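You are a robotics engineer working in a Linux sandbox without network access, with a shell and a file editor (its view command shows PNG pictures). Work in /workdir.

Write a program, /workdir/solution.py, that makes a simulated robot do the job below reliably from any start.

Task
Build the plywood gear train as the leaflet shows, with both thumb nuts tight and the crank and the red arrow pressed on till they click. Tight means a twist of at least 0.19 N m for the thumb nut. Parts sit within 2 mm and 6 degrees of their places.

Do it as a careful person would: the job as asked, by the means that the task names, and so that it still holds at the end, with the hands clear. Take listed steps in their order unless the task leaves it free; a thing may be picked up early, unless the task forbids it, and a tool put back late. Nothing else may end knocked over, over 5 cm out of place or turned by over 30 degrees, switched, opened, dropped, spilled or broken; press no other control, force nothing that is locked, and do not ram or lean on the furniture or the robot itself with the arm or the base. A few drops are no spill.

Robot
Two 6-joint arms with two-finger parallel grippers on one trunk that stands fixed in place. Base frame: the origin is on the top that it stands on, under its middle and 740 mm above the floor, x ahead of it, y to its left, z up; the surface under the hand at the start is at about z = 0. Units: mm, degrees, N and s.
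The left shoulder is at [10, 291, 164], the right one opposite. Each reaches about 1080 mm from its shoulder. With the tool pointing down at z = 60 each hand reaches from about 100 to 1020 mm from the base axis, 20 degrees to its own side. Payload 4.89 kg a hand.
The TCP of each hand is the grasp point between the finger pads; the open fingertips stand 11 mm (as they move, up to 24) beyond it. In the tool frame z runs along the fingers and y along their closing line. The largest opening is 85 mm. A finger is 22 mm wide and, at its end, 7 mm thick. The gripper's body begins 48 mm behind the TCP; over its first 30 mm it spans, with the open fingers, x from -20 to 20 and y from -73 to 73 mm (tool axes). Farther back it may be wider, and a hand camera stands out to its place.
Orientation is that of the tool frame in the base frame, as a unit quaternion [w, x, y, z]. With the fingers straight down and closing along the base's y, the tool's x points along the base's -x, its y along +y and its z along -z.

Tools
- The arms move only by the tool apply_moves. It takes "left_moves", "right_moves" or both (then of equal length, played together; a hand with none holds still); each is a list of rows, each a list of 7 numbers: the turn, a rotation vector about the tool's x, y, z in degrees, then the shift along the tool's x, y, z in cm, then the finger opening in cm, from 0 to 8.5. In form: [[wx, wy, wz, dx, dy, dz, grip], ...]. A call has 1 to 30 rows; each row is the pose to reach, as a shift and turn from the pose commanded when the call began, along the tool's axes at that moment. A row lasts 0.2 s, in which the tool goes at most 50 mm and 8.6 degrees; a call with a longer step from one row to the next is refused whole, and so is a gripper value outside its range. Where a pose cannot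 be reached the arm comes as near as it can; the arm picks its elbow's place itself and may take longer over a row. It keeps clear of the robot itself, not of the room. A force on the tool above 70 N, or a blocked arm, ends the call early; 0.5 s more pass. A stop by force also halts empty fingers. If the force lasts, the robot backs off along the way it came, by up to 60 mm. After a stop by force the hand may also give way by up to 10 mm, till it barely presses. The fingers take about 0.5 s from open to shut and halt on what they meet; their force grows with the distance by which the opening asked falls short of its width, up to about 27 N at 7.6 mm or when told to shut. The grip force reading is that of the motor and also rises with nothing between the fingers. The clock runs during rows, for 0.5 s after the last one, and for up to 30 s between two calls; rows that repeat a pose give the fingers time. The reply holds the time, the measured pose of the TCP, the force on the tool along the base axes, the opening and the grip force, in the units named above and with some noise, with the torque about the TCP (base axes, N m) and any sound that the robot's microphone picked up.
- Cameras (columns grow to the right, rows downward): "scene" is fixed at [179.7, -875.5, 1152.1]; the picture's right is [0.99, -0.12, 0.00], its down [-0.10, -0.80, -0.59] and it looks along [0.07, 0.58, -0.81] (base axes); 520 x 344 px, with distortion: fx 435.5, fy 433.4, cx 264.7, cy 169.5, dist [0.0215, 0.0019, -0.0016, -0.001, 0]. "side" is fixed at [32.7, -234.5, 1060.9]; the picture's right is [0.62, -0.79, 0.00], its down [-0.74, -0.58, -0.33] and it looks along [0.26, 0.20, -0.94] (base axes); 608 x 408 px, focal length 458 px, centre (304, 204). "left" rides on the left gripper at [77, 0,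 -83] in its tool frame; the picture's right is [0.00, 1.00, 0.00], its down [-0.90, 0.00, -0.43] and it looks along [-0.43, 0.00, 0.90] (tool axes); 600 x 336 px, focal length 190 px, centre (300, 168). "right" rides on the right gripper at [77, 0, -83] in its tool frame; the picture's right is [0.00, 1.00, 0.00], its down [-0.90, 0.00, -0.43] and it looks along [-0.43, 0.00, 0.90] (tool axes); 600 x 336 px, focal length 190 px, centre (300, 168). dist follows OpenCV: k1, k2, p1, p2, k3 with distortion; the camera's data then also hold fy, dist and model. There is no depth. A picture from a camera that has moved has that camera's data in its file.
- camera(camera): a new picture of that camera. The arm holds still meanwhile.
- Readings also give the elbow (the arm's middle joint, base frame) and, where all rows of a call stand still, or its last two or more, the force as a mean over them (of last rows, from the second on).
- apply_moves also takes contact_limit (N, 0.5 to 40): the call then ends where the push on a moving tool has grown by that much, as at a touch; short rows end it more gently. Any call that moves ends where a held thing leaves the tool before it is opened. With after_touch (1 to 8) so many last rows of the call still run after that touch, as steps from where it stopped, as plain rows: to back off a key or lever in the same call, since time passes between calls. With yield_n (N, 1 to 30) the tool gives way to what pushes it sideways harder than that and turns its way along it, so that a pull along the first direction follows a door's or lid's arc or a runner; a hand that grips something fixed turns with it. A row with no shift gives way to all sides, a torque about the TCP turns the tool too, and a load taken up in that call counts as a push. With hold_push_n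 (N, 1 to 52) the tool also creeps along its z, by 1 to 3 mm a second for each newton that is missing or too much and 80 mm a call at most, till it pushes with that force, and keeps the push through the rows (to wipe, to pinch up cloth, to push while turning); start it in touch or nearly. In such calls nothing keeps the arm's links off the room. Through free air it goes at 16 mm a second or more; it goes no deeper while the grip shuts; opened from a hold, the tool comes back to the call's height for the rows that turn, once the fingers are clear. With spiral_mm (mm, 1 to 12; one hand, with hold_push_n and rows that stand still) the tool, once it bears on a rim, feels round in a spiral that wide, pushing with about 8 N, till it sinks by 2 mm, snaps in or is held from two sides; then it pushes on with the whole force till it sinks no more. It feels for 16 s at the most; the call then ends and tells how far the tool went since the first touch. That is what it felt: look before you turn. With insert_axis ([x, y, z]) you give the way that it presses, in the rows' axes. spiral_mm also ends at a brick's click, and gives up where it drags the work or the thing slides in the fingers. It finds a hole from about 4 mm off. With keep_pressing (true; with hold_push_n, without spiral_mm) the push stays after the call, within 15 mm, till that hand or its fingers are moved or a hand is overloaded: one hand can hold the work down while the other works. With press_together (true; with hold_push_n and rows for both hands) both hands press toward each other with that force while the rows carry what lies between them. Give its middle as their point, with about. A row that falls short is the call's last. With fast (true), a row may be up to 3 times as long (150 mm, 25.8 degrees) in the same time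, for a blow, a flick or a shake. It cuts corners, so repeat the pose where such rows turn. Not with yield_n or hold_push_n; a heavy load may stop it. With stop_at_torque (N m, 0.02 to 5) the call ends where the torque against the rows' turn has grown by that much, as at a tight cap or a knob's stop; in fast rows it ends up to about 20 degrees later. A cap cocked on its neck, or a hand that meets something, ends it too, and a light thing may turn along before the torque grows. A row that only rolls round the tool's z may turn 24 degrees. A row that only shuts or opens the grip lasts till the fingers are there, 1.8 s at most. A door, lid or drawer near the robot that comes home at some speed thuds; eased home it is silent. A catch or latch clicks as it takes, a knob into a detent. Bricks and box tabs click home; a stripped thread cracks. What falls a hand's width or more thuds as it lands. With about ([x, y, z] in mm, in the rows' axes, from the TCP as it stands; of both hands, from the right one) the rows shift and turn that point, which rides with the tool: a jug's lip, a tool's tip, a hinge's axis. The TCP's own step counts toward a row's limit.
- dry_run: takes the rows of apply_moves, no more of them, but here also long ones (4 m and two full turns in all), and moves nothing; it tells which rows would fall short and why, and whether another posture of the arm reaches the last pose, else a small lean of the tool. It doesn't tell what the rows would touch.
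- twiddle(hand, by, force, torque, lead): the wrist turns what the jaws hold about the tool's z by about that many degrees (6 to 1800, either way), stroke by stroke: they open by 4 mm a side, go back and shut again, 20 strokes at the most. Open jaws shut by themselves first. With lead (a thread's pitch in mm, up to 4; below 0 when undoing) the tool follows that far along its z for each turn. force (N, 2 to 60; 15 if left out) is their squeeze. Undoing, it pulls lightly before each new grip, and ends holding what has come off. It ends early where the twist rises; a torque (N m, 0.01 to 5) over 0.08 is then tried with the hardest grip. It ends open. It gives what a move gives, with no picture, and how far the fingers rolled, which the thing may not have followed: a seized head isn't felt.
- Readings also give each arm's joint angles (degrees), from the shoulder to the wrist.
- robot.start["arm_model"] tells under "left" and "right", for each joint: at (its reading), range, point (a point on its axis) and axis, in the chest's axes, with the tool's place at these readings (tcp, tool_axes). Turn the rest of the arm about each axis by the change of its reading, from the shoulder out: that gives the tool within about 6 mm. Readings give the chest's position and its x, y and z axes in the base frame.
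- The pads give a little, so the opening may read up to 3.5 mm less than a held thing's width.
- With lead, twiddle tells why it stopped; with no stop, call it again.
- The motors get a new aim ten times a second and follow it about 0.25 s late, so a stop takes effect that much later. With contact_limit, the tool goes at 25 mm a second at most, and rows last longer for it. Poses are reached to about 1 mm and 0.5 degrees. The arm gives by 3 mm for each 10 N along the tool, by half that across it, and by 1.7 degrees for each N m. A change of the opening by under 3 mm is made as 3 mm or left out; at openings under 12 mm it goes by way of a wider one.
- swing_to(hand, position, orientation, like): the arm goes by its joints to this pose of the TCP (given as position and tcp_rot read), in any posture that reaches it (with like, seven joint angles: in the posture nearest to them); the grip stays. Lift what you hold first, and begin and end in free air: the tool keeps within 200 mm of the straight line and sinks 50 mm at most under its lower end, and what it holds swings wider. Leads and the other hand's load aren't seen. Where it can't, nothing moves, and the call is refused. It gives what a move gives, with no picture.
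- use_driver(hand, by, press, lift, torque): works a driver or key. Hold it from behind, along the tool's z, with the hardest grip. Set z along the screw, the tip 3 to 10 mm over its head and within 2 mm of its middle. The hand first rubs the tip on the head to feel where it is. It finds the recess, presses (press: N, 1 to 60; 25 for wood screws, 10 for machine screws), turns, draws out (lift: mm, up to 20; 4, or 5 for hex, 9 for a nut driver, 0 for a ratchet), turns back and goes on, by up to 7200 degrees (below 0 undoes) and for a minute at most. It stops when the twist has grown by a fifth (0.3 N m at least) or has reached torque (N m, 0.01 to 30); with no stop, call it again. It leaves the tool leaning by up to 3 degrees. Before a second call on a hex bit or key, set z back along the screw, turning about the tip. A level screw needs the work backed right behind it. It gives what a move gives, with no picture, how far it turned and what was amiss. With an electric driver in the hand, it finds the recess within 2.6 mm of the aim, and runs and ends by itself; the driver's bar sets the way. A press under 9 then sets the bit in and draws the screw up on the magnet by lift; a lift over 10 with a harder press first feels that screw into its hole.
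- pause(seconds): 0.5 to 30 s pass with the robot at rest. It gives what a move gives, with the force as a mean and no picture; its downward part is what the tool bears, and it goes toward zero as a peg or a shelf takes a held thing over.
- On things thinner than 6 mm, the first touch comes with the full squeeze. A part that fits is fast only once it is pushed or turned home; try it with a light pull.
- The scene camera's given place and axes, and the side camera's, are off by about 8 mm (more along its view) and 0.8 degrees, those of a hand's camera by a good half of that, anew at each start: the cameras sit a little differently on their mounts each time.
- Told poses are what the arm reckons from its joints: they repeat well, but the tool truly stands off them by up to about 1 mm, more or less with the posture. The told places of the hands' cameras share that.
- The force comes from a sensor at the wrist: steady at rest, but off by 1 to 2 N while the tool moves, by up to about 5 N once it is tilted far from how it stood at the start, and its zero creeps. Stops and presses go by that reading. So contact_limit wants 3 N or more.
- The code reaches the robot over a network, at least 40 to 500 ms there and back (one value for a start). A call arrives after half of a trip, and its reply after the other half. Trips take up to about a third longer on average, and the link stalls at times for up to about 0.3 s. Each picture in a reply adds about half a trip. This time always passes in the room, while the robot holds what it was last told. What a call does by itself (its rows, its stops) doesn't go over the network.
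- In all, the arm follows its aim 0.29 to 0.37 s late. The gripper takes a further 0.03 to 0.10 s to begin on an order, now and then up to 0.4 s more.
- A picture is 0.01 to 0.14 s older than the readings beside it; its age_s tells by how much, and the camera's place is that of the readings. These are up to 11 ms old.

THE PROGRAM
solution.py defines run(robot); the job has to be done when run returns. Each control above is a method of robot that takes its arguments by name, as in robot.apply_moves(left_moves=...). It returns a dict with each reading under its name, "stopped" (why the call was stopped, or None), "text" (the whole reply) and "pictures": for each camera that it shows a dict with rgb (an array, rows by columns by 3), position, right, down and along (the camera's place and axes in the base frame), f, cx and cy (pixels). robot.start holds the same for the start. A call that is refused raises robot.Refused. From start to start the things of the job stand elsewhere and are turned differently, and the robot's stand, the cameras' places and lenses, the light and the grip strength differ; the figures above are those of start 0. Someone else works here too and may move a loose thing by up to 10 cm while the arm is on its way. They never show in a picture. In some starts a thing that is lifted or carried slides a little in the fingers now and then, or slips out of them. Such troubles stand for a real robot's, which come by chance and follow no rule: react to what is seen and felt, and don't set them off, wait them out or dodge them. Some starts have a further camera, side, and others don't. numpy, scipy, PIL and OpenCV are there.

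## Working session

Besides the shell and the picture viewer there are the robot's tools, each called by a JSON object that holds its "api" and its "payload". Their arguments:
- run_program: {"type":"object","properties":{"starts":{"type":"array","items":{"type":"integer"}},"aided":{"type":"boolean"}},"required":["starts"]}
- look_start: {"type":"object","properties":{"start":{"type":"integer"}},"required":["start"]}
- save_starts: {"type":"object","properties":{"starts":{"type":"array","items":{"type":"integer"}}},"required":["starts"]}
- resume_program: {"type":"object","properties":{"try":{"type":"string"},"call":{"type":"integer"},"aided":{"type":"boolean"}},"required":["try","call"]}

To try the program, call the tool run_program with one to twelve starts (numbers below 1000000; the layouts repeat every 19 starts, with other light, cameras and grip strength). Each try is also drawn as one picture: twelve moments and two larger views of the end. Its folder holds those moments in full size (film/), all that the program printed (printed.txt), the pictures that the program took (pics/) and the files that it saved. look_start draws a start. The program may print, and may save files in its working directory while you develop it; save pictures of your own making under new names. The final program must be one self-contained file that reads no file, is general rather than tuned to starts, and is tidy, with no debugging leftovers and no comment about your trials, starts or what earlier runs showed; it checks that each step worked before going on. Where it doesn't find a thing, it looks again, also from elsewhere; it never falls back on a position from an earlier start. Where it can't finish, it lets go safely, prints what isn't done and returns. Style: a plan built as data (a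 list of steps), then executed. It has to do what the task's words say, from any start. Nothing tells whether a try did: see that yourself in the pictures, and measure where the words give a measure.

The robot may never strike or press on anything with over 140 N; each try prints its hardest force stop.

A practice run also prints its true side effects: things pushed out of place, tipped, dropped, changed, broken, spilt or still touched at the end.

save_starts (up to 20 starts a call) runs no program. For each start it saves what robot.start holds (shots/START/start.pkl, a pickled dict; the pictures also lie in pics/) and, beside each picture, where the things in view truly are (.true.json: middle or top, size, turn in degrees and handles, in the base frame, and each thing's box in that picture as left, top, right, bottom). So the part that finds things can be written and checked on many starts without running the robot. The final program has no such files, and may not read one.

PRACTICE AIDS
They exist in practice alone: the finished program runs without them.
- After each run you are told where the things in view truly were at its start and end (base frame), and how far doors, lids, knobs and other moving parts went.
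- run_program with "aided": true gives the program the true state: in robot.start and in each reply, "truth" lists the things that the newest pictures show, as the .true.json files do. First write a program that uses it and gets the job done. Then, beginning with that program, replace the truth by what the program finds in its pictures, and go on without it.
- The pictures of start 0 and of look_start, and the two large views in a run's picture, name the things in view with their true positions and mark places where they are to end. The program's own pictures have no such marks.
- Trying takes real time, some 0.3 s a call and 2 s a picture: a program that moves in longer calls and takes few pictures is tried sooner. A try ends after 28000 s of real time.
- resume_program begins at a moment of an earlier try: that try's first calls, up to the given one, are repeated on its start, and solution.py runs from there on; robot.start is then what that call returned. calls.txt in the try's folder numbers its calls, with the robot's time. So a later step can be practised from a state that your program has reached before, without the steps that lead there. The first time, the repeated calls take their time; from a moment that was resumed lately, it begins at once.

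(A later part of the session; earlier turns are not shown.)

```bash
cd /workdir && cat src/c_arm.py src/e_rig.py
```

```text
# ----------------------------------------------------------------------------
# The arms: their kinematics and their bulk.
# ----------------------------------------------------------------------------

UPPER_ARM, FOREARM, ARM_OFFSET, WRIST_LINK, TOOL_LENGTH = 425.0, 392.0, 134.0, 100.0, 242.0
CAMERA_MOUNT = frame(Y, (-0.9026, 0, -0.4305), (-0.4305, 0, 0.9026), (77, 0, -83))
OPEN = 85.0


def tip_reach(opening):
    """How far the fingertips stand beyond the TCP; they swing on a link as they shut."""
    return math.sqrt(57.5 ** 2 - (opening / 2 - 5.7) ** 2) - 33.35


def pointing_down(position, camera_side, lean=0.0):
    """A tool pose with its camera toward that heading; a positive lean puts the fingers under it."""
    return shift(position) @ turn(camera_side * Z) @ turn((180 - lean) * Y) @ turn(180 * Z)


def finger_solids(opening):
    tip, y = tip_reach(opening), opening / 2
    solids = [box(-20, 20, -40, 40, -110, -48)]
    for s in (-1, 1):
        solids += [box(-11, 11, s * y, s * (y + 9), tip - 44, tip),
                   box(-18, 18, s * (y - 1), s * (y + 32), tip - 90, tip - 40)]
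    return solids


def hand_balls(opening):
    """Balls (x, y, z, radius) in the tool's frame that cover the gripper and its camera."""
    tip, y = tip_reach(opening), opening / 2
    balls = [(x, s * (y + out), tip - back, 0) for s in (-1, 1) for x in (-11, -4, 4, 11)
             for back, out in ((0, 0), (0, 7), (6, 0), (9, 8.5), (18, 0), (18, 9), (28, 9))]
    for s in (-1, 1):
        balls += [(x, s * (y + out), tip - 50, 13) for x in (-8, 8) for out in (8, 24)]
        balls += [(0, s * (y + 20), tip - 72, 25), (0, s * 52, -78, 27), (0, s * 16, -68, 25)]
    balls += [(0, 0, -115, 50), (0, 0, -160, 46), (-42, 0, -104, 34), (80, 0, -101, 30), (55, 0, -122, 22)]
    return np.array(balls, float)


def placed(poses, balls):
    """The balls in each of the poses."""
    centres = balls[:, :3] @ poses[:, :3, :3].transpose(0, 2, 1) + poses[:, None, :3, 3]
    return np.concatenate([centres, np.broadcast_to(balls[:, 3:], centres.shape[:2] + (1,))], 2)


def ball_gaps(a, b):
    """For each pose, the least gap between two sets of balls."""
    apart = np.sqrt(sum((a[:, :, None, k] - b[:, None, :, k]) ** 2 for k in range(3)))
    return (apart - a[:, :, None, 3] - b[:, None, :, 3]).min((1, 2))


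def solid_gaps(balls, solids, table=True):
    """For each pose, the least gap between its balls and the table or the solids."""
    gaps = (balls[..., 2] - balls[..., 3]).min(1) if table else np.full(len(balls), np.inf)
    centres, radii = np.ascontiguousarray(balls[..., :3]), balls[..., 3]
    low = np.array([(centres[..., k] - radii).min() for k in range(3)]) - 20
    high = np.array([(centres[..., k] + radii).max() for k in range(3)]) + 20
    for solid in solids:
        extent = np.abs(solid.pose[:3, :3]) @ solid.half
        if (solid.pose[:3, 3] + extent > low).all() and (solid.pose[:3, 3] - extent < high).all():
            gaps = np.minimum(gaps, (solid.distance(centres) - radii).min(1))
    return gaps


class Arm:
    """One arm. The sums are those of the right arm; the left one is its mirror image."""

    def __init__(self, name, start):
        model = start["arm_model"][name]
        self.name = name
        self.side = 1 if name == "left" else -1
        self.mirror = np.array([1.0, -self.side, 1.0])
        self.root = np.array(model["point"][0]) + start["chest position"]
        self.limits = np.delete(np.array(model["range"]), 2, 0) + (3, -3)
        self.home = pointing_down((330, self.root[1] + 80 * self.side, 260), 180 + 20 * self.side)
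        self.front = np.array([330.0, 250 * self.side, 0])
        self.mount = CAMERA_MOUNT
        self.cast = np.zeros(2)
        self.load, self.hold = None, np.eye(4)
        self.read(start)
        self.aim, self.grip = self.pose, min(OPEN, self.opening)

    def read(self, reply):
        w, x, y, z = reply[self.name + "_tcp_rot"]
        self.pose = shift(reply[self.name + "_position"])
        self.pose[:3, :3] = Rotation.from_quat([x, y, z, w]).as_matrix()
        self.opening = reply[self.name + "_width"]
        self.squeeze = reply[self.name + "_finger_force"]
        self.force = np.array(reply[self.name + "_force"])

    def _plane(self, wrists):
        """The arm's swing, and the directions along and across its plane."""
        away = (wrists - self.root) * self.mirror
        far = np.maximum(np.hypot(away[:, 0], away[:, 1]), ARM_OFFSET)
        swing = np.arctan2(away[:, 1], away[:, 0]) - np.arcsin(ARM_OFFSET / far)
        ahead = np.column_stack([np.cos(swing), np.sin(swing), 0 * swing])
        return swing, ahead, np.cross(Z, ahead)

    def wrist_coordinates(self, poses):
        """The wrist's place, its link's slope and its last two joints, for each tool pose."""
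        wrists = poses[:, :3, 3] - TOOL_LENGTH * poses[:, :3, 2]
        _, ahead, across = self._plane(wrists)
        x, z = poses[:, :3, 0] * self.mirror, poses[:, :3, 2] * self.mirror
        link = unit(np.cross(z, across))
        angles = [np.arctan2((link * ahead).sum(1), link[:, 2]), np.arccos((z * across).sum(1).clip(-1, 1)),
                  np.arctan2((np.cross(x, link) * z).sum(1), -(link * x).sum(1))]
        return np.column_stack([wrists, *np.degrees(angles)])

    def poses_at(self, coordinates):
        _, ahead, across = self._plane(coordinates[:, :3])
        slope, bend, roll = np.radians(coordinates[:, 3:]).T[..., None]
        link = ahead * np.sin(slope) + Z * np.cos(slope)
        z = across * np.cos(bend) + np.cross(across, link) * np.sin(bend)
        x = -link * np.cos(roll) - np.cross(z, link) * np.sin(roll)
        x, z = x * self.mirror, z * self.mirror
        poses = np.tile(np.eye(4), (len(x), 1, 1))
        poses[:, :3] = np.stack([x, np.cross(z, x), z, coordinates[:, :3] + TOOL_LENGTH * z], 2)
        return poses

    def posture(self, poses):
        """Joint angles, whether they can be had, and balls that cover the links, for each pose."""
        coordinates = self.wrist_coordinates(poses)
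        swing, ahead, across = self._plane(coordinates[:, :3])
        slope = np.radians(coordinates[:, 3:4])
        link = ahead * np.sin(slope) + Z * np.cos(slope)
        wrist = (coordinates[:, :3] - self.root) * self.mirror
        end = wrist - WRIST_LINK * link - ARM_OFFSET * across
        out, up = (end * ahead).sum(1), end[:, 2]
        cosine = (out ** 2 + up ** 2 - UPPER_ARM ** 2 - FOREARM ** 2) / (2 * UPPER_ARM * FOREARM)
        bend = np.arccos(cosine.clip(-1, 1))
        lift = np.arctan2(out, up) - np.arctan2(FOREARM * np.sin(bend), UPPER_ARM + FOREARM * np.cos(bend))
        joints = np.column_stack([np.degrees([swing, lift, bend, lift + bend - slope[:, 0] + np.pi / 2]).T,
                                  coordinates[:, 4:]])
        possible = ((joints >= self.limits[:, 0]) & (joints <= self.limits[:, 1])).all(1)
        possible &= (np.abs(joints[:, 2] - 89) < 69) & (np.abs(joints[:, 4] - 90) < 38) & (out > 30)
        elbow = UPPER_ARM * (ahead * np.sin(lift)[:, None] + Z * np.cos(lift)[:, None])
        z = poses[:, :3, 2] * self.mirror
        balls = [(0 * end - Z * down, radius) for down, radius in ((150, 78), (105, 68), (55, 63), (0, 63))]
        balls += [(across * y, 63) for y in (50, 100, 150)]
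        balls += [(across * 138 + elbow * k, 53) for k in np.linspace(0.14, 1, 8)]
        balls += [(elbow + across * y, 60) for y in (80, 20)]
        balls += [(elbow + (end - elbow) * k + across * 7, 42) for k in np.linspace(0.15, 1, 8)]
        balls += [(end + across * y, 44) for y in (-10, 65, 130)]
        balls += [(wrist - link * 50, 42), (wrist, 46), (wrist - z * 20, 44), (wrist + z * 45, 42)]
        return joints, possible, np.stack([np.column_stack([centre * self.mirror + self.root,
                                                            np.full(len(end), radius)])
                                           for centre, radius in balls], 1)

    def balls(self):
        """The whole arm as it stands."""
        pose = self.pose[None]
        return np.concatenate([self.posture(pose)[2], placed(pose, hand_balls(self.opening)[::-1][:27])], 1)

    def reaches(self, poses, opening, other, solids):
        """Which poses the arm can take while its links keep clear of itself, the other arm and the solids."""
        _, possible, links = self.posture(poses)
        hand = hand_balls(opening)
        hand = placed(poses, np.vstack([hand[hand[:, 3] > 15], (0, 0, 0, opening / 3 - 10)]))
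        return (possible & (ball_gaps(hand, links[:, :25]) > 30)
                & (ball_gaps(links[:, 26:], links[:, :13]) > 30)
                & (ball_gaps(np.concatenate([links[:, 9:], hand], 1), other) > 25)
                & (solid_gaps(links[:, 15:], solids) > 15))


# ----------------------------------------------------------------------------
# Moving the arms among the known things.
# ----------------------------------------------------------------------------

CRUISE = 125.0      # on longer ways, all of the hand and its load stays above this
MAST = [box(-110, 75, -48, 48, 0, 110), box(-300, 25, -25, 25, 100, 1000)]


class Trouble(Exception):
    """Something did not go as planned."""


def straight(start, goal, step=4.0):
    """Poses on the straight way from one pose to another, without the first."""
    way, twist = goal[:3, 3] - start[:3, 3], turn_of(inverse(start) @ goal)
    count = max(1, math.ceil(max(norm(way) / step, norm(twist) / 2.5)))
    return np.array([shift(way * k / count) @ start @ turn(twist * k / count) for k in range(1, count + 1)])


def spaced(start, poses, stride):
    """As few of the poses as make rows of at most that stride."""
    rows, last, previous = [], start, None
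    for pose in poses:
        step = inverse(last) @ pose
        if previous is not None and (norm(step[:3, 3]) > stride or norm(turn_of(step)) > 8.2):
            rows.append(previous)
            last = previous
        previous = pose
    return rows + [previous]


class Rig:
    """The robot, and what is known of the table."""

    def __init__(self, robot):
        self.robot = robot
        self.arms = [Arm(name, robot.start) for name in ("left", "right")]
        self.things = []
        self.walls = []

    def other(self, arm):
        return self.arms[arm is self.arms[0]]

    def solids(self, *but):
        return MAST + self.walls + [solid for thing in self.things if thing not in but for solid in thing.solids()]

    def call(self, control, **arguments):
        try:
            reply = getattr(self.robot, control)(**arguments)
        except self.robot.Refused as refusal:
            raise Trouble(f"the robot refused a move: {refusal}")
        for arm in self.arms:
            arm.read(reply)
        return reply

    def play(self, arm, poses, **options):
        """One row for each pose. Rows count from the arm's last aim, which its readings only scatter round."""
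        for first in range(0, len(poses), 30):
            goals = np.array(poses[first:first + 30])
            rows = [[*map(float, turn_of(step)), *map(float, step[:3, 3] / 10), arm.grip / 10]
                    for step in inverse(arm.aim) @ goals]
            reply = self.call("apply_moves", **{arm.name + "_moves": rows}, **options)
            aim = goals[-1]
            if reply["stopped"]:
                line = np.vstack([straight(a, b, 0.1) for a, b in zip([arm.aim, *goals], goals)])
                aim = line[np.linalg.norm(line[:, :3, 3] - arm.pose[:3, 3], axis=1).argmin()]
            miss = inverse(aim) @ arm.pose
            lost = "hold_push_n" in options or norm(miss[:3, 3]) > 2.5 or norm(turn_of(miss)) > 2
            arm.aim = aim @ nudge((1 if lost else 0.4 if options else 0.15) * np.r_[miss[:3, 3], turn_of(miss)])
            if reply["stopped"]:
                break
        return reply

    def follow(self, arm, poses, stride=44.0):
        reply = self.play(arm, spaced(arm.aim, poses, stride))
        miss = inverse(arm.pose) @ poses[-1]
        if reply["stopped"] or norm(miss[:3, 3]) > 8 or norm(turn_of(miss)) > 3:
            raise Trouble(f"the {arm.name} hand did not arrive ({reply['stopped'] or 'out of reach'})")

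    def glide(self, arm, goal, stride=25.0):
        self.follow(arm, straight(arm.aim, goal), stride)

    def feel(self, arm, goal, limit, via=None):
        """Goes slowly toward the goal. Returns whether it met something on the way."""
        corners = [arm.aim, goal] if via is None else [arm.aim, via, goal]
        poses = np.vstack([straight(a, b) for a, b in zip(corners, corners[1:])])
        return bool(self.play(arm, poses, contact_limit=limit)["stopped"])

    def set_grip(self, arm, opening):
        arm.grip = float(np.clip(opening, 0, OPEN))
        self.play(arm, [arm.aim])

    def gaps(self, arm, poses, opening, solids, load=None):
        """For each pose, the room around the hand and its load; below zero where the arm can't take it."""
        balls = hand_balls(opening)
        if load is not None:
            balls = np.vstack([balls, np.column_stack([load, np.zeros(len(load))])])
        gaps = solid_gaps(placed(poses, balls), solids)
        return np.where(arm.reaches(poses, opening, self.other(arm).balls(), solids), gaps, -1000.0)

    def routes(self, arm, goal, load):
        """Ways to the goal, the shortest first: straight; up, over and down; by the arm's front, turning there."""
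        ends = np.array([arm.pose, goal])
        start, end = arm.wrist_coordinates(ends)
        hanging = np.vstack([hand_balls(arm.opening)[:56, :3]] + ([] if load is None else [load]))
        lowest = min(apply(pose, hanging)[:, 2].min() for pose in ends)
        cruise = CRUISE + TOOL_LENGTH + np.linalg.norm(hanging, axis=1)[hanging[:, 2] > 0].max()
        if lowest > CRUISE or norm(goal[:2, 3] - arm.pose[:2, 3]) < 90:
            yield self.sweep(arm, [start, end], False)
        for detour, rise, curved in itertools.product((False, True), (0, 60, 130, 210), (False, True)):
            height = max(start[2], end[2], cruise) + rise
            above = [np.r_[place[:2], height, place[3:]] for place in (start, end)]
            turning = [np.r_[arm.front[:2], place[2:]] for place in above if detour]
            yield self.sweep(arm, [start, above[0], *turning, above[1], end], curved)

    @staticmethod
    def sweep(arm, corners, curved):
        """Tool poses along wrist coordinates; a curved way keeps its distance from the arm's foot."""
        way = []
        for a, b in zip(corners, corners[1:]):
            share = np.linspace(0, 1, 2 + int(norm(b[:3] - a[:3]) / 11 + np.abs(b[3:] - a[3:]).sum() / 2))[1:, None]
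            leg = a + (b - a) * share
            if curved:
                p, q = (complex(*(place[:2] - arm.root[:2])) for place in (a, b))
                arc = p * (q / p) ** share[:, 0]
                leg[:, :2] = arm.root[:2] + np.column_stack([arc.real, arc.imag])
            way.append(leg)
        return arm.poses_at(np.vstack(way))

    def route(self, arm, goal):
        """A clear way to the goal, or None."""
        load = None if arm.load is None else apply(arm.hold, arm.load.kind.hull)
        solids = self.solids(arm.load)
        here, there = self.gaps(arm, np.array([arm.pose, goal]), arm.opening, solids, load)
        if there < 0:
            return None
        for way in self.routes(arm, goal, load):
            gaps = self.gaps(arm, way, arm.opening, solids, load)
            gone, left = (np.linalg.norm(way[:, :3, 3] - pose[:3, 3], axis=1) for pose in (arm.pose, goal))
            needed = np.minimum(15, np.minimum(np.where(gone < 130, here, 15), np.where(left < 130, there, 15)) - 1)
            if (gaps >= needed).all() and gaps[-1] >= 0:
                return way
        return None

    def travel(self, arm, goal):
        way = self.route(arm, goal)
        if way is None:
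            raise Trouble(f"there is no clear way for the {arm.name} hand")
        self.follow(arm, way)
```

```bash
cd /workdir && cat src/d_vision.py src/d_vision2.py
```

```text
# ----------------------------------------------------------------------------
# Seeing: shapes are laid over the hand cameras' pictures and moved till they fit.
# ----------------------------------------------------------------------------

GAMMA = 2.0                             # edges lie truest in linear light
FLAT = (30, 30, 0.3, 0.1, 0.1, 20)      # how far a fit may move a pose: x, y, z and the three turns
LYING = (30, 30, 1, 20, 20, 20)
FREE = (30, 30, 10, 20, 20, 20)


def ramp(value, low, high):
    return np.clip((value - low) / (high - low), 0, 1)


def sample(image, pixels, mode=cv2.INTER_LINEAR):
    return cv2.remap(image, pixels.astype("f4"), None, mode, borderMode=cv2.BORDER_CONSTANT)


class View:
    """A picture from a hand's camera, with the parts of the robot that may be in it."""

    def __init__(self, picture, arm, other):
        told = frame(picture["right"], picture["down"], picture["along"], picture["position"])
        self.arm = arm
        self.tool = told @ inverse(CAMERA_MOUNT)
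        self.tool[:3, 3] = arm.pose[:3, 3]
        self.fingers = [solid.moved(self.tool) for solid in finger_solids(arm.opening)]
        self.links = np.vstack([arm.balls()[0, :24], other.balls()[0]])
        self.rgb = np.asarray(picture["rgb"])
        self.size = np.array(self.rgb.shape[1::-1])
        self.f, self.centre = picture["f"], np.array([picture["cx"], picture["cy"]]) - 0.5
        self.smooth = cv2.GaussianBlur(self.rgb.astype("f4"), (0, 0), 0.6)
        self.light = self.smooth.mean(2)
        linear = cv2.GaussianBlur((self.rgb.astype("f4") + 8) ** GAMMA, (0, 0), 0.6)
        self.slopes = [cv2.Scharr(linear, -1, dx, 1 - dx) / 32 for dx in (1, 0)]
        level = cv2.blur(linear, (9, 9)) ** (1 / GAMMA)
        self.faint = (2.3 + 0.09 * level.mean(2, keepdims=True)) * GAMMA * level ** (GAMMA - 1)
        logs = np.log(self.smooth + 6)
        self.chroma = logs[..., ::2] - logs[..., 1:2]
        self.paints = {}

    @property
    def camera(self):
        return self.tool @ self.arm.mount

    def pixels(self, local):
        """Where points, given in the camera's frame, fall in the picture."""
        return local[..., :2] / np.maximum(local[..., 2:], 1e-3) * self.f + self.centre

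    def project(self, points):
        return self.pixels(apply(inverse(self.camera), points))

    def ground(self, pixels, z):
        """Where the rays through the pixels reach that height."""
        camera = self.camera
        rays = np.concatenate([(pixels - self.centre) / self.f, np.ones(pixels.shape[:-1] + (1,))], -1)
        rays = rays @ camera[:3, :3].T
        return camera[:3, 3] + rays * ((z - camera[2, 3]) / np.minimum(rays[..., 2], -1e-3))[..., None]

    def sees(self, points, solids=(), grow=1.5):
        """Which points are in the picture and hidden neither by the robot nor by the solids."""
        eye, pixels = self.camera[:3, 3], self.project(points)
        seen = ((pixels > 1) & (pixels < self.size - 2)).all(1)
        rays, toward_links = points - eye, self.links[:, :3] - eye
        along = np.clip(unit(rays) @ toward_links.T, 0, np.linalg.norm(rays, axis=1)[:, None])
        closest = (toward_links ** 2).sum(1) - 2 * along * (unit(rays) @ toward_links.T) + along ** 2
        seen &= (closest > self.links[:, 3] ** 2).all(1)
        for solid in self.fingers:
            seen &= ~solid.hides(eye, points, 1.5)
        for solid in solids:
            seen &= ~solid.hides(eye, points, grow)
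        return seen

    def paint(self, colour):
        """How well each pixel agrees with the colour, from 0 to 1."""
        if colour not in self.paints:
            pale, deep, spread = map(np.float32, PAINTS[colour])
            off = self.chroma - np.float32(self.arm.cast) - pale
            off -= np.clip(off @ (deep - pale) / norm(deep - pale) ** 2, 0, 1)[..., None] * (deep - pale)
            agreement = 1 / (1 + ((off ** 2).sum(2) / spread ** 2) ** 2)
            if colour in ("white", "grey", "wood", "brass", "yellow"):
                glare = ramp(self.light, 215, 238)
                agreement = np.maximum(agreement, glare * (0.9 if colour in ("white", "wood") else 0.6))
            if colour in ("white", "black"):
                window = 1 + 2 * round(32 * self.f / max(self.camera[2, 3], 130))
                contrast = self.light / (cv2.medianBlur(self.light.astype("u1"), window) + 1.0)
                agreement *= ramp(contrast, 0.95, 1.2) if colour == "white" else ramp(contrast, 0.9, 0.65)
            self.paints[colour] = agreement.astype("f4")
        return self.paints[colour]

    def edge_maps(self):
        """For eight directions, stacked: how clear an edge of that direction is near each pixel."""
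        gx, gy = (slope / self.faint for slope in self.slopes)
        xx, xy, yy = (gx * gx).sum(2), (gx * gy).sum(2), (gy * gy).sum(2)
        maps = []
        for c, s, _ in (np.float32(toward(22.5 * k)) for k in range(8)):
            across = np.maximum(xx * s * s - 2 * xy * c * s + yy * c * c, 0)
            clarity = across / (across + 1) * (across / (xx + yy + 1e-6)) ** 3
            maps.append(np.maximum(clarity, 1.2 * cv2.GaussianBlur(clarity, (0, 0), 2)).astype("f2"))
        return np.array(maps)

    def open_pixels(self, solids):
        """Where in the picture the table is hidden neither by the robot nor by the solids."""
        pixels = np.dstack(np.meshgrid(*(np.arange(1.5, size, 4) for size in self.size)))
        seen = self.sees(self.ground(pixels, 0).reshape(-1, 3), solids).reshape(pixels.shape[:2])
        return cv2.resize(seen.astype("f4"), tuple(self.size))

    def nearest_edges(self, pixels, normals, width):
        """How far along each normal the picture's nearest matching edge lies, and how clear it is."""
        steps = np.arange(-round(5 * width + 2), round(5 * width + 2) + 1) / 2
        lines = pixels[:, None] + steps[:, None] * normals[:, None]
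        faint = sample(self.faint, pixels[:, None]) + 1e-3
        gx, gy = (sample(slope, lines, cv2.INTER_CUBIC) / faint for slope in self.slopes)
        across = ((gx * normals[:, :1, None] + gy * normals[:, 1:, None]) ** 2).sum(2)
        strength = np.sqrt(across)
        peaks = (strength[:, 1:-1] >= strength[:, :-2]) & (strength[:, 1:-1] >= strength[:, 2:])
        clarity = strength / (strength + 1) * (across / ((gx ** 2 + gy ** 2).sum(2) + 1e-6)) ** 2
        clarity = clarity[:, 1:-1] * peaks
        best, rows = (clarity * np.exp(-0.5 * (steps[1:-1] / width) ** 2)).argmax(1), np.arange(len(pixels))
        a, b, c = (strength[rows, best + k] for k in range(3))
        finer = 0.25 * (a - c) / np.minimum(a - 2 * b + c, -1e-6) * peaks[rows, best]
        return steps[best + 1] + finer, clarity[rows, best]

    def compare(self, kind, pose, solids, width):
        """The kind's seen edge points, how their places in the picture change as they move, their
        offsets from the picture's edges, and the trust in these."""
        camera = self.camera
        eye = apply(inverse(pose), camera[:3, 3])
        points, along, lengths = (column[0] for column in kind.shape.outline(eye[None]))
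        seen = lengths > 0
        for solid in kind.shape.solids:
            seen &= ~solid.hides(eye, points, -0.7)
        points, along = apply(pose, points[seen]), along[seen] @ pose[:3, :3].T
        seen = self.sees(points, solids)
        if not seen.any():
            return np.zeros((0, 3)), np.zeros((0, 3)), np.zeros(0), np.zeros(0)
        points, along = points[seen], along[seen]
        local = apply(inverse(camera), points)
        pixels = self.pixels(local)
        normals = unit(self.project(points + 0.1 * along) - pixels)[:, ::-1] * (1, -1)
        offsets, clarity = self.nearest_edges(pixels, normals, width)
        pulls = np.column_stack([normals, -(normals * local[:, :2]).sum(1) / local[:, 2]]) * self.f / local[:, 2:]
        return points, pulls @ camera[:3, :3].T, offsets, clarity / (1 + (offsets / (0.6 * width)) ** 2)


def leverage(axes, points, pulls):
    """How shifts along and turns about the axes move the points in the picture."""
    points, pulls = apply(inverse(axes), points), pulls @ axes[:3, :3]
    return np.hstack([pulls, np.radians(np.cross(points, pulls))])


def near(solids, place, reach):
    return [solid for solid in solids if solid.distance(place) < reach]


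def fit(kind, start, views, solids=(), spread=FREE, widths=(3, 2, 1.5, 1, 1), axes=None):
    """Moves a pose till the kind's edges lie on the pictures'. Returns it with the share that do."""
    middle = apply(start, kind.middle)
    axes = shift(middle) if axes is None else axes
    solids = near(solids, middle, kind.radius + 90)
    stiffness = np.diag(1 / np.square(spread))
    change, pose = np.zeros(6), start
    for width in widths:
        points, pulls, offsets, trust = map(np.concatenate, zip(*(view.compare(kind, pose, solids, width)
                                                                  for view in views)))
        if len(trust) < 10:
            return start, 0.0
        rows = leverage(shift(axes[:3, :3] @ change[:3]) @ axes, points, pulls)
        change += np.linalg.solve(rows.T * trust @ rows + stiffness, rows.T @ (trust * offsets) - stiffness @ change)
        pose = axes @ nudge(change) @ inverse(axes) @ start
    return pose, float(trust.mean())


def calibrate(arm, pose, views, solids):
    """Fits the base's pose together with the way that the arm's camera sits on its mount."""
    stiffness = np.diag(1 / np.square([30, 30, 20, 4, 4, 6, 0.5, 0.5, 0.5]))
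    change, start = np.zeros(9), pose
    for width in (8, 8, 6, 5, 4, 3, 2, 1.5, 1, 1, 1):
        normal, right_side, support = stiffness.copy(), -stiffness @ change, []
        for view in views:
            points, pulls, offsets, trust = view.compare(BASE, pose, solids, width)
            rows = np.hstack([leverage(shift(pose[:3, 3]), points, pulls)[:, [0, 1, 5]],
                              -leverage(view.camera, points, pulls)])
            normal += rows.T * trust @ rows
            right_side += rows.T @ (trust * offsets)
            support.extend(trust)
        change += np.linalg.solve(normal, right_side)
        pose = shift(*change[:2], 0) @ start @ turn(change[2] * Z)
        arm.mount = CAMERA_MOUNT @ nudge(change[3:])
    return pose, float(np.mean(support or [0]))


def colour_cast(view):
    """How far the camera's colours are off, judged by the mat."""
    table = np.array([(x, y, 0) for x in range(130, 480, 10) for y in range(-450, 550, 10)], float)
    chroma = sample(view.chroma, view.project(table[view.sees(table)])[None])[0]
    green = np.array([-0.22, -0.18])
    for spread in (0.25, 0.15, 0.1, 0.1):
        green = np.median(chroma[np.linalg.norm(chroma - green, axis=1) < spread], axis=0)
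    return green - (-0.28, -0.125)


def left_edge(views):
    """Where the green mat ends on the left, at the wall."""
    ys = np.arange(450.0, 1000.0, 4)
    edges = []
    for view, x in itertools.product(views, range(150, 500, 50)):
        points = np.column_stack([np.full(len(ys), x), ys, 0 * ys])
        green, seen = -sample(view.chroma, view.project(points)[None])[0, :, 0], view.sees(points)
        step = np.r_[-np.ones(6), np.ones(6)]
        drop = np.convolve(green, step, "same") * (np.convolve(seen, np.abs(step), "same") == len(step))
        if drop.max() > 0.6:
            edges.append(ys[drop.argmax()])
    return float(np.median(edges)) if len(edges) > 2 else None


# ----------------------------------------------------------------------------
# Searching: colour tells where to look, and many poses are tried there.
# ----------------------------------------------------------------------------

TABLE = (90, 560, -700, 760)        # where things are looked for: x and y from and to
PLAIN = 0.62                        # how sure a find is that needs no rival
SUPPORTS = {GEAR_BOARD: BOARD_TOP, BRIDGE_BOARD: BOARD_TOP, BASE: PLATE_TOP}


def rotations(vectors):
    return Rotation.from_rotvec(vectors, degrees=True).as_matrix()


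class Search:
    """A search in some pictures, among things that are already known."""

    def __init__(self, views, known):
        self.views = views
        self.known = []
        self.solids = []
        self.open = {view: view.open_pixels([]) for view in views}
        self.random = np.random.default_rng(0)
        for thing in known:
            self.add(thing)

    def add(self, thing):
        """What a known thing covers in the pictures is left out from now on; boards are searched on."""
        self.known.append(thing)
        if thing.kind not in (GEAR_BOARD, BRIDGE_BOARD):
            self.solids += thing.solids()
            for view, solid in itertools.product(self.views, thing.solids()):
                corners = apply(inverse(view.camera) @ solid.pose, solid.corners(1.0))
                if corners[:, 2].max() > 30:
                    corners[:, 2] = np.maximum(corners[:, 2], 30)
                    cv2.fillConvexPoly(self.open[view], cv2.convexHull(view.pixels(corners).round().astype("i4")), 0)

    def floor(self, kind, points):
        """The height at which the kind would rest at the points."""
        heights = np.zeros(points.shape[:-1])
        for thing in self.known:
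            if thing.kind in SUPPORTS:
                local = np.abs((points[..., :2] - thing.pose[:2, 3]) @ thing.pose[:2, :2])
                top = CRADLE_TOP if (kind, thing.kind) == (BRIDGE, BRIDGE_BOARD) else SUPPORTS[thing.kind]
                heights[(local < thing.kind.shape.solids[0].half[:2] - 2.5).all(-1)] = top
        return heights

    def resting(self, kind, turns, anchors, places):
        """Poses with these turns, with the anchor points over these places, let down onto the table."""
        poses = np.tile(np.eye(4), (len(turns), 1, 1))
        poses[:, :3, :3] = turns
        poses[:, :2, 3] = places - (turns @ anchors[..., None])[:, :2, 0]
        if not kind.yaws:
            hull = kind.hull @ turns.transpose(0, 2, 1) + poses[:, None, :3, 3]
            poses[:, 2, 3] = (self.floor(kind, hull) - hull[..., 2]).max(1)
        return poses

    def seeds(self, kind, area):
        """Places in the area with a patch of the kind's colour, the likeliest first."""
        colour, size = kind.colour, kind.patch_size
        step = max(2.5, size / 12)
        grid = np.dstack(np.meshgrid(np.arange(*area[:2], step), np.arange(*area[2:], step), 0.0))
        grid[..., 2] = self.floor(kind, grid) + kind.patch_height
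        total, weight = 0, 0.02
        for view in self.views:
            pixels = view.project(grid)
            seen = sample(self.open[view], pixels) * (250 / np.linalg.norm(grid - view.camera[:3, 3], axis=2)) ** 3
            total, weight = total + seen * sample(view.paint(colour), pixels), weight + seen
        middle, around = (cv2.GaussianBlur(total / weight, (0, 0), k * size / step) for k in (0.4, 1.2))
        response = middle - around
        peaks = (response > 0.07) & (response >= cv2.dilate(response, np.ones((1 + int(2 * size / step),) * 2)))
        peaks &= response > 0.25 * response.max()
        return grid[peaks][np.argsort(-response[peaks])][:10]

    def best_views(self, kind, place, count):
        """The views that show most of the kind at that place."""
        ring = place + np.column_stack([circle(0.7 * kind.radius, corners=12), np.zeros(12)])
        worth = {view: sample(self.open[view], view.project(ring)[None]).mean() ** 2
                 / (norm(view.camera[:3, 3] - place) + kind.radius) for view in self.views}
        ranked = sorted(self.views, key=worth.get, reverse=True)[:count]
        return [view for view in ranked if worth[view] > 0.4 * worth[ranked[0]]]

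    def scores(self, kind, poses, views):
        """How much of the right colours and edges each pose covers."""
        shape, total = kind.shape, np.zeros(len(poses))
        for view in views:
            local = inverse(view.camera) @ poses
            turns, origins = local[:, :3, :3].transpose(0, 2, 1), local[:, None, :3, 3]
            eyes = -(origins @ local[:, :3, :3])[:, 0]
            for colour, spots in shape.spots.items():
                pixels = view.pixels(spots[:, :3] @ turns + origins)
                worth = (sample(view.paint(colour), pixels) - 0.4) * sample(self.open[view], pixels)
                area = np.maximum(cosines(eyes, spots[:, :3], spots[:, 3:6]), 0) * spots[:, 6]
                total += 2 * (worth * area).sum(1) / spots[:, 6].sum() / len(shape.spots)
            points, along, lengths = shape.outline(eyes, 1 + len(shape.edges) // 130 * 2)
            points = points @ turns + origins
            pixels = view.pixels(points)
            along = (view.pixels(points + along @ turns) - pixels) * points[..., 2:] / view.f
            sector = np.round(np.arctan2(along[..., 1], along[..., 0]) * 8 / np.pi).astype(int) % 8
            column, row = np.moveaxis(np.clip(pixels + 0.5, 0, view.size - 1).astype(int), 2, 0)
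            worth = (view.edge_maps[sector, row, column] - 0.3) * sample(self.open[view], pixels)
            total += 2 * (worth * lengths * np.linalg.norm(along, axis=2)).sum(1) / shape.edges[:, 12].sum()
        return total / len(views)

    def climb(self, kind, turns, seed, views, tilting, keep=10, brood=20):
        """Starts from each turn at the seed and improves the best poses by trial. Returns them, the best first."""
        anchor, size = kind.patch.mean(0), kind.patch_size
        anchors = anchor + (self.random.choice(kind.patch, len(turns)) - anchor) * self.random.random((len(turns), 1))
        poses = self.resting(kind, turns, anchors, seed[:2])
        poses = poses[np.argsort(-self.scores(kind, poses, views))[:keep]]
        for scale in (1, 0.8, 0.6, 0.4, 0.3, 0.2, 0.12, 0.07):
            young = np.repeat(poses, brood, 0)
            steps = self.random.normal(0, scale, (len(young), 5)) * (np.arange(len(young)) % brood > 0)[:, None]
            turns = rotations(steps[:, 2:] * (tilting, tilting, 1) * min(13, 700 / kind.radius)) @ young[:, :3, :3]
            places = (young[:, :3, :3] @ anchor + young[:, :3, 3])[:, :2] + steps[:, :2] * (2 + 0.2 * size)
            young = self.resting(kind, turns, anchor, places)
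            scores = self.scores(kind, young, views).reshape(-1, brood)
            poses = young[scores.argmax(1) + brood * np.arange(len(scores))]
        return poses[np.argsort(-scores.max(1))]

    def likeness(self, kind, pose, views):
        """From 0 to 1: whether enough of the kind in that pose is in sight and has the right colours."""
        facing, seen, agreeing = 1e-6, 1e-6, 0
        for view, (colour, spots) in itertools.product(views, kind.shape.spots.items()):
            eye = apply(inverse(pose), view.camera[:3, 3])
            area = np.maximum(cosines(eye[None], spots[:, :3], spots[:, 3:6]), 0) * spots[:, 6]
            pixels = view.project(apply(pose, spots[:, :3]))[None]
            in_sight = area * sample(self.open[view], pixels)
            facing, seen = facing + area.sum(), seen + in_sight.sum()
            agreeing += (in_sight * sample(view.paint(colour), pixels)).sum()
        return ramp(seen / facing, 0.1, 0.5) * ramp(agreeing / seen, 0.15, 0.45)

    def polish(self, kind, pose, views):
        """Fits a pose to the edges, level if it is nearly so. Returns it and how sure it is."""
        widths = (8, 5, 3, 2, 1.5, 1, 1) if kind.radius > 100 else (2.5, 2, 1.5, 1, 1)
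        if off_level(pose) > 4:
            pose, support = fit(kind, pose, views, self.solids, LYING, widths)
        if off_level(pose) <= 4:
            level = turn(aligning(pose[:3, 2], Z * np.sign(pose[2, 2]))) @ pose
            pose = self.resting(kind, level[None, :3, :3], kind.middle, apply(pose, kind.middle)[:2])[0]
            pose, support = fit(kind, pose, views, self.solids, FLAT, widths)
        return pose, (support + 0.3 * self.scores(kind, pose[None], views)[0]) * self.likeness(kind, pose, views)

    def spun(self, kind, pose, views):
        """The pose turned about its axis to where it fits best."""
        if kind is LEAFLET or not kind.period:
            return pose
        spins = pose @ np.array([turn(angle * Z) for angle in np.arange(0, kind.period, 2.0)])
        return spins[self.scores(kind, spins, views).argmax()]

    def examine(self, kind, seed):
        """The pose that fits best at the seed, and how sure it is."""
        large = kind.radius > 100
        views = self.best_views(kind, seed, 4 if large else 3)
        if not views:
            return None, 0.0
        upright = rotations(np.outer(np.linspace(*kind.yaws or (0, 360), 900 if large else 180), Z))
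        starts = [(upright, False)]
        if not kind.yaws:
            starts.append((Rotation.random(700, self.random).as_matrix(), True))
            if not kind.reversible:
                starts.append((upright @ rotations([180, 0, 0]), False))
        found = []
        for turns, tilting in starts:
            poses = self.climb(kind, turns, seed, views, tilting, keep=12 if tilting else 6)
            for pose in poses[:3 if tilting or large else 1]:
                pose, sure = self.polish(kind, self.spun(kind, pose, views), views)
                found.append((pose, sure - 0.03 * (off_level(pose) > 4)))
        return max(found, key=lambda result: result[1])

    def find(self, kind, area=TABLE):
        """The likeliest thing of the kind in the area, or None, and how sure that is."""
        best, surest = None, 0.0
        for seed in self.seeds(kind, area):
            pose, sure = self.examine(kind, seed)
            if sure > surest and not (kind.yaws and self.floor(kind, pose[None, :3, 3]).any()):
                best, surest = Thing(kind, pose), sure
            if sure > PLAIN and kind.radius < 100:
                break
        return best, surest
```

```bash
cd /workdir && cat src/f_bench.py src/g_grasps.py
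```

```text
# ----------------------------------------------------------------------------
# Finding the things on the table and keeping track of them.
# ----------------------------------------------------------------------------

KIT = (BRIDGE, OUTPUT_GEAR, DOUBLE_GEAR, DOUBLE_GEAR, PINION, ARROW, CRANK,
       NUT, NUT, SLEEVE, SLEEVE, SHORT_SPACER, TALL_SPACER)
FOUND = 0.3         # how sure a find has to be
LEANS = (0, 10, -10, 20, -20, 30, -30)


def around(place, reach):
    return place[0] - reach, place[0] + reach, place[1] - reach, place[1] + reach


class Bench(Rig):
    """The robot with its eyes."""

    def __init__(self, robot):
        super().__init__(robot)
        self.base = None
        self.left = self.arms[0].root[1] + 170
        self.fitted = {}

    def picture(self, arm):
        self.call("pause", seconds=0.5)
        return View(self.robot.camera(camera=arm.name)["pictures"][arm.name], arm, self.other(arm))

    def park(self, arm):
        if norm(arm.pose[:3, 3] - arm.home[:3, 3]) > 10:
            self.travel(arm, arm.home)

    def look_at(self, arm, target, distance, side=None, leans=LEANS, slack=180):
        """A picture of the target with the camera toward that side of the hand, or None."""
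        side = heading(arm.pose[:3, 0]) if side is None else side
        options = sorted(itertools.product(leans, range(-slack, slack + 1, 30)),
                         key=lambda option: leans.index(option[0]) + abs(option[1]) / 45)
        poses = np.array([pointing_down((0, 0, 0), side + swing, lean) for lean, swing in options])
        poses[:, :3, 3] = target - (poses @ arm.mount @ np.r_[unit((0, -0.2, 1)) * distance, 1])[:, :3]
        for pose in poses[self.gaps(arm, poses, arm.opening, self.solids(arm.load)) > 15][:12]:
            way = self.route(arm, pose)
            if way is not None:
                self.follow(arm, way)
                return self.picture(arm)
        return None

    def overview(self, x):
        """A picture from high up by each hand."""
        waiting = list(self.arms)
        for arm in self.arms * 2:
            way = self.route(arm, pointing_down((x, arm.front[1], 340), 180)) if arm in waiting else None
            if way is not None:
                self.follow(arm, way)
                waiting.remove(arm)
        return [self.picture(arm) for arm in self.arms]

    def find_base(self):
        """Finds the base, the leaflet behind it and the wall on the left."""
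        for arm in self.arms:
            self.glide(arm, shift(0, 0, max(0, 340 - arm.pose[2, 3])) @ arm.pose, 44)
        self.walls = [box(400, 800, -900, 900, 0, 280)]
        views = []
        for x in (330, 400, 260):
            views += self.overview(x)
            for view in views[:2]:
                view.arm.cast = colour_cast(view)
            search = Search(views, [])
            self.base, sure = search.find(BASE)
            if sure > 0.4:
                search.add(self.base)
                leaflet, sure = search.find(LEAFLET, (400, 640, -400, 500))
                if sure > 0.4:
                    self.things = [self.base, leaflet]
                    self.left = left_edge(views) or self.left
                    self.walls = [box(-500, 900, self.left, self.left + 50, 0, 1500)]
                    self.arms[0].home[1, 3] = min(self.arms[0].home[1, 3], self.left - 210)
                    return views
        raise Trouble("the base and the leaflet are not to be seen")

    def scan(self, arm, distance=280):
        """Pictures of the arm's half of the table."""
        self.park(self.other(arm))
        places = ((210, 160), (400, 160), (400, 330), (400, 500), (210, 500), (210, 330))
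        views = [self.look_at(arm, (x, self.left - 690 + y * arm.side, 10), distance, -90 * arm.side, (10, 0, 20, -10))
                 for x, y in places]
        return [view for view in views if view]

    def survey(self):
        """Finds how the cameras sit on the hands, and where everything is."""
        views = self.find_base()
        for arm in self.arms:
            self.park(self.other(arm))
            close = [self.look_at(arm, self.base.pose[:3, 3] + PLATE_TOP * Z, 230, side * arm.side, slack=30)
                     for side in (90, 180, 270, 0)]
            close = [view for view in close if view] + self.scan(arm)
            self.base.pose, support = calibrate(arm, self.base.pose, close, [])
            if support < 0.25:
                raise Trouble(f"the {arm.name} hand's camera shows the base too poorly")
            views += close
        search = Search(views, self.things)
        boards = [BRIDGE_BOARD, GEAR_BOARD]
        boards.sort(key=lambda kind: -search.find(kind)[1])
        for kind in (*boards, *KIT):
            thing, sure = search.find(kind)
            if sure > FOUND:
                search.add(thing)
                self.things.append(thing)
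        self.turn_cradle()

    def turn_cradle(self):
        """The bridge plate lies on the side of its board that has the cradle."""
        for board, bridge in itertools.product(self.loose(BRIDGE_BOARD), self.loose(BRIDGE)):
            if apply(inverse(board.pose), bridge.middle)[1] < 0:
                board.pose = board.pose @ turn(180 * Z)

    def loose(self, kind):
        return [thing for thing in self.things if thing.kind is kind and thing not in self.fitted.values()]

    def others(self, thing):
        return [other for other in self.things if other is not thing and other not in (arm.load for arm in self.arms)]

    def spot(self, thing, views, reach):
        """Looks for the thing in the pictures, that far round its place. Returns whether it is there."""
        search = Search(views, self.others(thing))
        pose, sure = search.polish(thing.kind, thing.pose, views)
        if sure < PLAIN:
            found, surer = search.find(thing.kind, around(thing.middle, reach))
            if surer > sure + 0.03:
                pose, sure = found.pose, surer
        if sure > FOUND:
            thing.pose = pose
        return sure > FOUND

    def nearest_arm(self, place):
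        return self.arms[bool(place[1] < 0)]

    def study(self, thing):
        """Looks closely at a loose thing, and all round if it is gone. Returns the pictures that show it."""
        views = []
        for distance, swing in ((190, 0), (300, 0), (300, 120), (300, 240), (190, 0)):
            before = thing.middle
            arm = self.nearest_arm(before)
            self.park(self.other(arm))
            view = self.look_at(arm, before, distance + thing.kind.radius / 2, heading(arm.pose[:3, 0]) + swing)
            if view:
                views.append(view)
                if self.spot(thing, views, 140) and distance < 200 and norm(thing.middle - before) < 30:
                    return [view, *self.read_square(arm, thing)]
        self.things.remove(thing)
        raise Trouble(f"the {thing.kind.name} is no longer where it was")

    def read_square(self, arm, gear):
        """A gear looks alike from tooth to tooth; a very close look at its square tells which tooth is which."""
        if gear.kind not in TOOTH:
            return []
        top = apply(gear.pose, (gear.kind.height - 5) * Z)
        views = [self.look_at(arm, top, 115, heading(arm.pose[:3, 0]) + swing, (-20, -10, 0, 10, 20, 30)) for swing in (0, 60)]
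        views = [view for view in views if view]
        return views

    def hunt(self, kind):
        """Searches the whole table for a thing of the kind."""
        for distance in (280, 220):
            views = [view for arm in self.arms for view in self.scan(arm, distance)]
            thing, sure = Search(views, self.things).find(kind)
            if sure > FOUND:
                self.things.append(thing)
                return thing
        raise Trouble(f"no {kind.name} is to be seen")

    def refit_base(self, views, hiding=()):
        """Fits the base anew and moves the parts on it along. Returns how well it fits."""
        solids = [solid for thing in (*self.fitted.values(), *hiding) for solid in thing.solids()]
        level = flat(*self.base.pose[:2, 3], 0, yaw_of(self.base.pose))
        pose, support = fit(BASE, level, views, solids, FLAT, (5, 3, 2, 1.5, 1, 1))
        if support > 0.25:
            self.move_base(pose)
        return support

    def move_base(self, pose):
        change = pose @ inverse(self.base.pose)
        for thing in (self.base, *self.fitted.values()):
            thing.pose = change @ thing.pose


# ----------------------------------------------------------------------------
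# Choosing a grasp that serves both where a part lies and where it is to go.
# ----------------------------------------------------------------------------

APPROACH = 90.0     # a hand stops this far before a part, to look
SPARE = 1.4         # the least room for the fingertips
GOOD_GRASP = 1.1    # a part with no grasp of this worth is first set down elsewhere
RELEASE = 10.0      # the fingers open by this much to let go


@functools.cache
def grasps(kind):
    """Tool poses in the kind's frame in which the pads bear on it, how well they do, and a number
    that those of one direction share. They are sorted by that number, the best first."""
    tip, (low, high) = tip_reach(kind.width), kind.zone
    axis = np.outer(np.linspace(low, high, 60), Z)
    levels = [(low + high) / 2] if high - low < 20 else np.arange(low + 10, high - 5, 10)
    tools, worth, groups = [], [], []
    for pitch, level, depth, aside in itertools.product(range(-180, 180, 10), levels,
                                                        (1, 2, 3, 4.5, 6, 9, 13), range(-9, 10, 3)):
        tool = pointing_down(level * Z, 90, pitch) @ shift(aside, 0, depth - tip)
        x, _, z = apply(inverse(tool), axis).T
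        bearing = ((np.abs(x) < 10.2) & (z < tip - 1.2) & (z > tip - 36)).mean() * (high - low)
        if bearing > 2.5:
            tools.append(tool)
            worth.append(min(bearing, 22) / min(high - low, 22) + depth / 100 - abs(aside) / 40)
            groups.append(pitch)
    found = []
    for closing in kind.closings:
        turned = turn(closing * Z) @ np.array(tools)
        free = solid_gaps(placed(turned, hand_balls(kind.width + 4)), kind.shape.solids, table=False) > 0.9
        found.append((turned[free], np.array(worth)[free], np.array(groups)[free] + 360 * closing))
    tools, worth, groups = map(np.concatenate, zip(*found))
    order = np.lexsort((-worth, groups))
    return tools[order], worth[order], groups[order]


def settling_turns(kind, tilt):
    """Turns with that tilt from which the kind falls upright when it is let go."""
    volumes = [solid.half.prod() for solid in kind.shape.solids]
    hull = kind.hull - np.average([solid.pose[:3, 3] for solid in kind.shape.solids], 0, volumes)
    turns = []
    for way in range(0, 360 if tilt else 1, 45):
        heights = [-apply(turn(angle * toward(way)), hull)[:, 2].min() for angle in (tilt + 5, tilt + 6)]
        if not tilt or heights[1] > heights[0]:
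            turns += [turn(yaw * Z) @ turn(tilt * toward(way)) for yaw in range(0, 360, 30 if tilt else 15)]
    turns += [pose @ turn(180 * X) for pose in turns if kind.reversible]
    return np.reshape(turns, (-1, 4, 4))[:, :3, :3]


def lean_of(tools):
    return np.degrees(np.arccos(np.clip(-tools[..., 2, 2], -1, 1)))


def backed(tools, distance, upward=False):
    """The tool poses drawn back: straight up, or between that and their own axes."""
    tools = tools.copy()
    tools[..., :3, 3] += distance * (Z if upward else unit(Z - tools[..., :3, 2]))
    return tools


@dataclass
class Move:
    """A way to take a part and a pose to bring it to."""
    arm: Arm
    grasp: np.ndarray
    opening: float
    goal: np.ndarray
    worth: float


class Planner(Bench):
    """Works out how to take parts, and where to set them down between two grasps."""

    def room(self, arm, tools, shut, opening, solids, own=(), upward=False):
        """How much room the hand has on its way to each pose and as it shuts there; 0 if too little."""
        room = np.where(lean_of(tools) < 72, 6.0, 0)
        stages = [(0, shut, solids)] + [(back, opening, [*solids, *own]) for back in (0, APPROACH, 6, 16, 30, 55)]
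        for back, width, obstacles in stages:
            left = np.flatnonzero(room)
            if len(left):
                poses = backed(tools[left], back, upward)
                gaps = (self.gaps(arm, poses, width, obstacles) if width == opening and back in (0, APPROACH, 30)
                        else solid_gaps(placed(poses, hand_balls(width)), obstacles))
                room[left] = np.where(gaps < SPARE, 0, np.minimum(room[left], gaps + 2.5 * (back == 0)))
        return room

    def picks(self, arm, part, opening, square=False):
        """Grasps by which the arm can take the part as it lies, and their worth. A square one is along its axis."""
        grasp, worth, groups = grasps(part.kind)
        tools = part.pose @ grasp
        tips = tools[:, 2, 3] + tools[:, 2, 2] * tip_reach(part.kind.width)
        tips -= np.abs(tools[:, 2, :2]) @ (11, part.kind.width / 2 + 7)
        keep = (lean_of(tools) < 72) & (tips > self.floor_under(part) + SPARE)
        if square:
            keep &= (np.abs(grasp[:, 2, 2]) > 0.999) & (np.abs(grasp[:, :2, 3]).max(1) < 0.1)
        keep = np.flatnonzero(keep)
        rank = np.arange(len(keep)) - np.searchsorted(groups[keep], groups[keep])
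        keep = keep[np.isin(rank, (0, 1, 3, 7))]
        solids = near(self.solids(part), part.middle, 450)
        room = self.room(arm, tools[keep], part.kind.width, opening, solids, part.solids(), self.on_base(part))
        keep, room = keep[room > 0], room[room > 0]
        return grasp[keep], worth[keep] - (lean_of(tools[keep]) / 60) ** 2 + room / 10

    def floor_under(self, part):
        return Search([], self.others(part)).floor(None, part.middle[None])[0]

    def on_base(self, part):
        return self.base.solids()[0].distance(part.middle * (1, 1, 0)) < 0

    def best_pair(self, arm, part, opening, picks, goals, worth):
        """The best of the picks and goals that go together, given the worth of each pair; or None."""
        solids, best = self.solids(part), None
        order = np.argsort(-worth, axis=None)[:min(3000, np.isfinite(worth).sum())]
        for first in range(0, len(order), 300):
            i, j = np.unravel_index(order[first:first + 300], worth.shape)
            if best and worth[i[0], j[0]] + 0.6 < best.worth + 0.15:
                break
            room = self.room(arm, goals[j] @ picks[i], part.kind.width, part.kind.width + RELEASE, solids, upward=True)
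            total = np.where(room > 0, worth[i, j] + room / 10, -np.inf)
            k = total.argmax()
            if room[k] and (not best or total[k] > best.worth):
                best = Move(arm, picks[i[k]], opening, goals[j[k]], total[k])
        return best

    def direct_move(self, arm, part, seat, square):
        """The best way to bring the part to its seat in one grasp, or None."""
        goals = seat @ part.kind.twins
        for opening in (part.kind.width + 16, part.kind.width + 8):
            picks, worth = self.picks(arm, part, opening, square)
            if len(picks):
                tools = goals[None, :, :3, :3] @ picks[:, None, :3, :3]
                lean, askew = lean_of(tools), np.abs(tools[..., 1] @ seat[:3, 0])
                worth = np.where(lean < 46, worth[:, None] - (lean / 50) ** 2 - 0.4 * askew, -np.inf)
                move = self.best_pair(arm, part, opening, picks, goals, worth)
                if move:
                    return move
        return None

    def free_spots(self, arm, part):
        """Level places with room for the part, the handiest first."""
        grid = np.dstack(np.meshgrid(np.arange(200.0, 480, 15), arm.side * np.arange(60.0, 520, 15), 0.0)).reshape(-1, 3)
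        search = Search([], self.others(part))
        reach = part.kind.radius
        floors = search.floor(part.kind, grid[:, None] + np.column_stack([circle(reach + 12), np.zeros(24)]))
        grid[:, 2] = floors[:, 0]
        standing = [solid for solid in self.solids(part) if solid.pose[2, 3] + solid.half[2] > BOARD_TOP + 0.1
                    or solid.half[0] < 100]
        room = np.min([solid.distance(grid + 8 * Z) for solid in standing], 0) - reach
        cost = np.linalg.norm((grid - arm.front - 30 * X)[:, :2], axis=1) / 10 - np.minimum(room, 60)
        cost[(np.ptp(floors, axis=1) > 0) | (room < 18)] = np.inf
        spots = []
        for k in np.argsort(cost)[:np.isfinite(cost).sum()]:
            if len(spots) < 5 and all(norm(grid[k] - spot) > 50 for spot in spots):
                spots.append(grid[k])
        return spots

    def setting_down(self, arm, part, turn_sets):
        """For each set of turns in order: the best way to set the part down in the open in one of them."""
        kind, search, spots = part.kind, Search([], self.others(part)), self.free_spots(arm, part)
        options = [(opening, *self.picks(arm, part, opening)) for opening in (kind.width + 16, kind.width + 8)]
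        for turns in turn_sets:
            for (opening, picks, worth), spot in itertools.product(options, spots if len(turns) else ()):
                tools = turns[None] @ picks[:, None, :3, :3]
                lean, rolled = lean_of(tools), np.abs(tools[..., 2, 1])
                pairs = np.where((lean < 66) & (rolled < 0.4), worth[:, None] - (lean / 60) ** 2, -np.inf)
                move = self.best_pair(arm, part, opening, picks, search.resting(kind, turns, kind.middle, spot[:2]), pairs)
                if move:
                    yield move
                    break

    def righting_move(self, arm, part):
        """A way to set the part down upright, or so nearly that it settles upright; or None."""
        return next(self.setting_down(arm, part, (settling_turns(part.kind, tilt) for tilt in (0, 15, 30, 45, 60, 68))), None)

    def clearing_move(self, arm, part):
        """A way to set the part down in the open as it lies, but turned so that it can be righted; or None."""
        turns = (rotations([[0, 0, yaw]]) @ part.pose[:3, :3] for yaw in range(0, 360, 30))
        lying = part.pose
        for move in list(self.setting_down(arm, part, turns)):
            part.pose = move.goal
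            helps = self.righting_move(arm, part)
            part.pose = lying
            if helps:
                return move
        return None

    def choose_move(self, part, seat, square):
        """The best way to bring the part to its seat, or else to a place from where it can be."""
        arm = self.nearest_arm(part.middle)
        direct = self.direct_move(arm, part, seat, square) or self.direct_move(self.other(arm), part, seat, square)
        if direct and direct.worth > GOOD_GRASP:
            return direct, True
        interim = self.righting_move(arm, part) or self.righting_move(self.other(arm), part)
        if direct and not (interim and interim.worth > direct.worth):
            return direct, True
        interim = interim or self.clearing_move(arm, part)
        if not interim:
            raise Trouble(f"neither hand can take the {part.kind.name} where it lies")
        return interim, False
```

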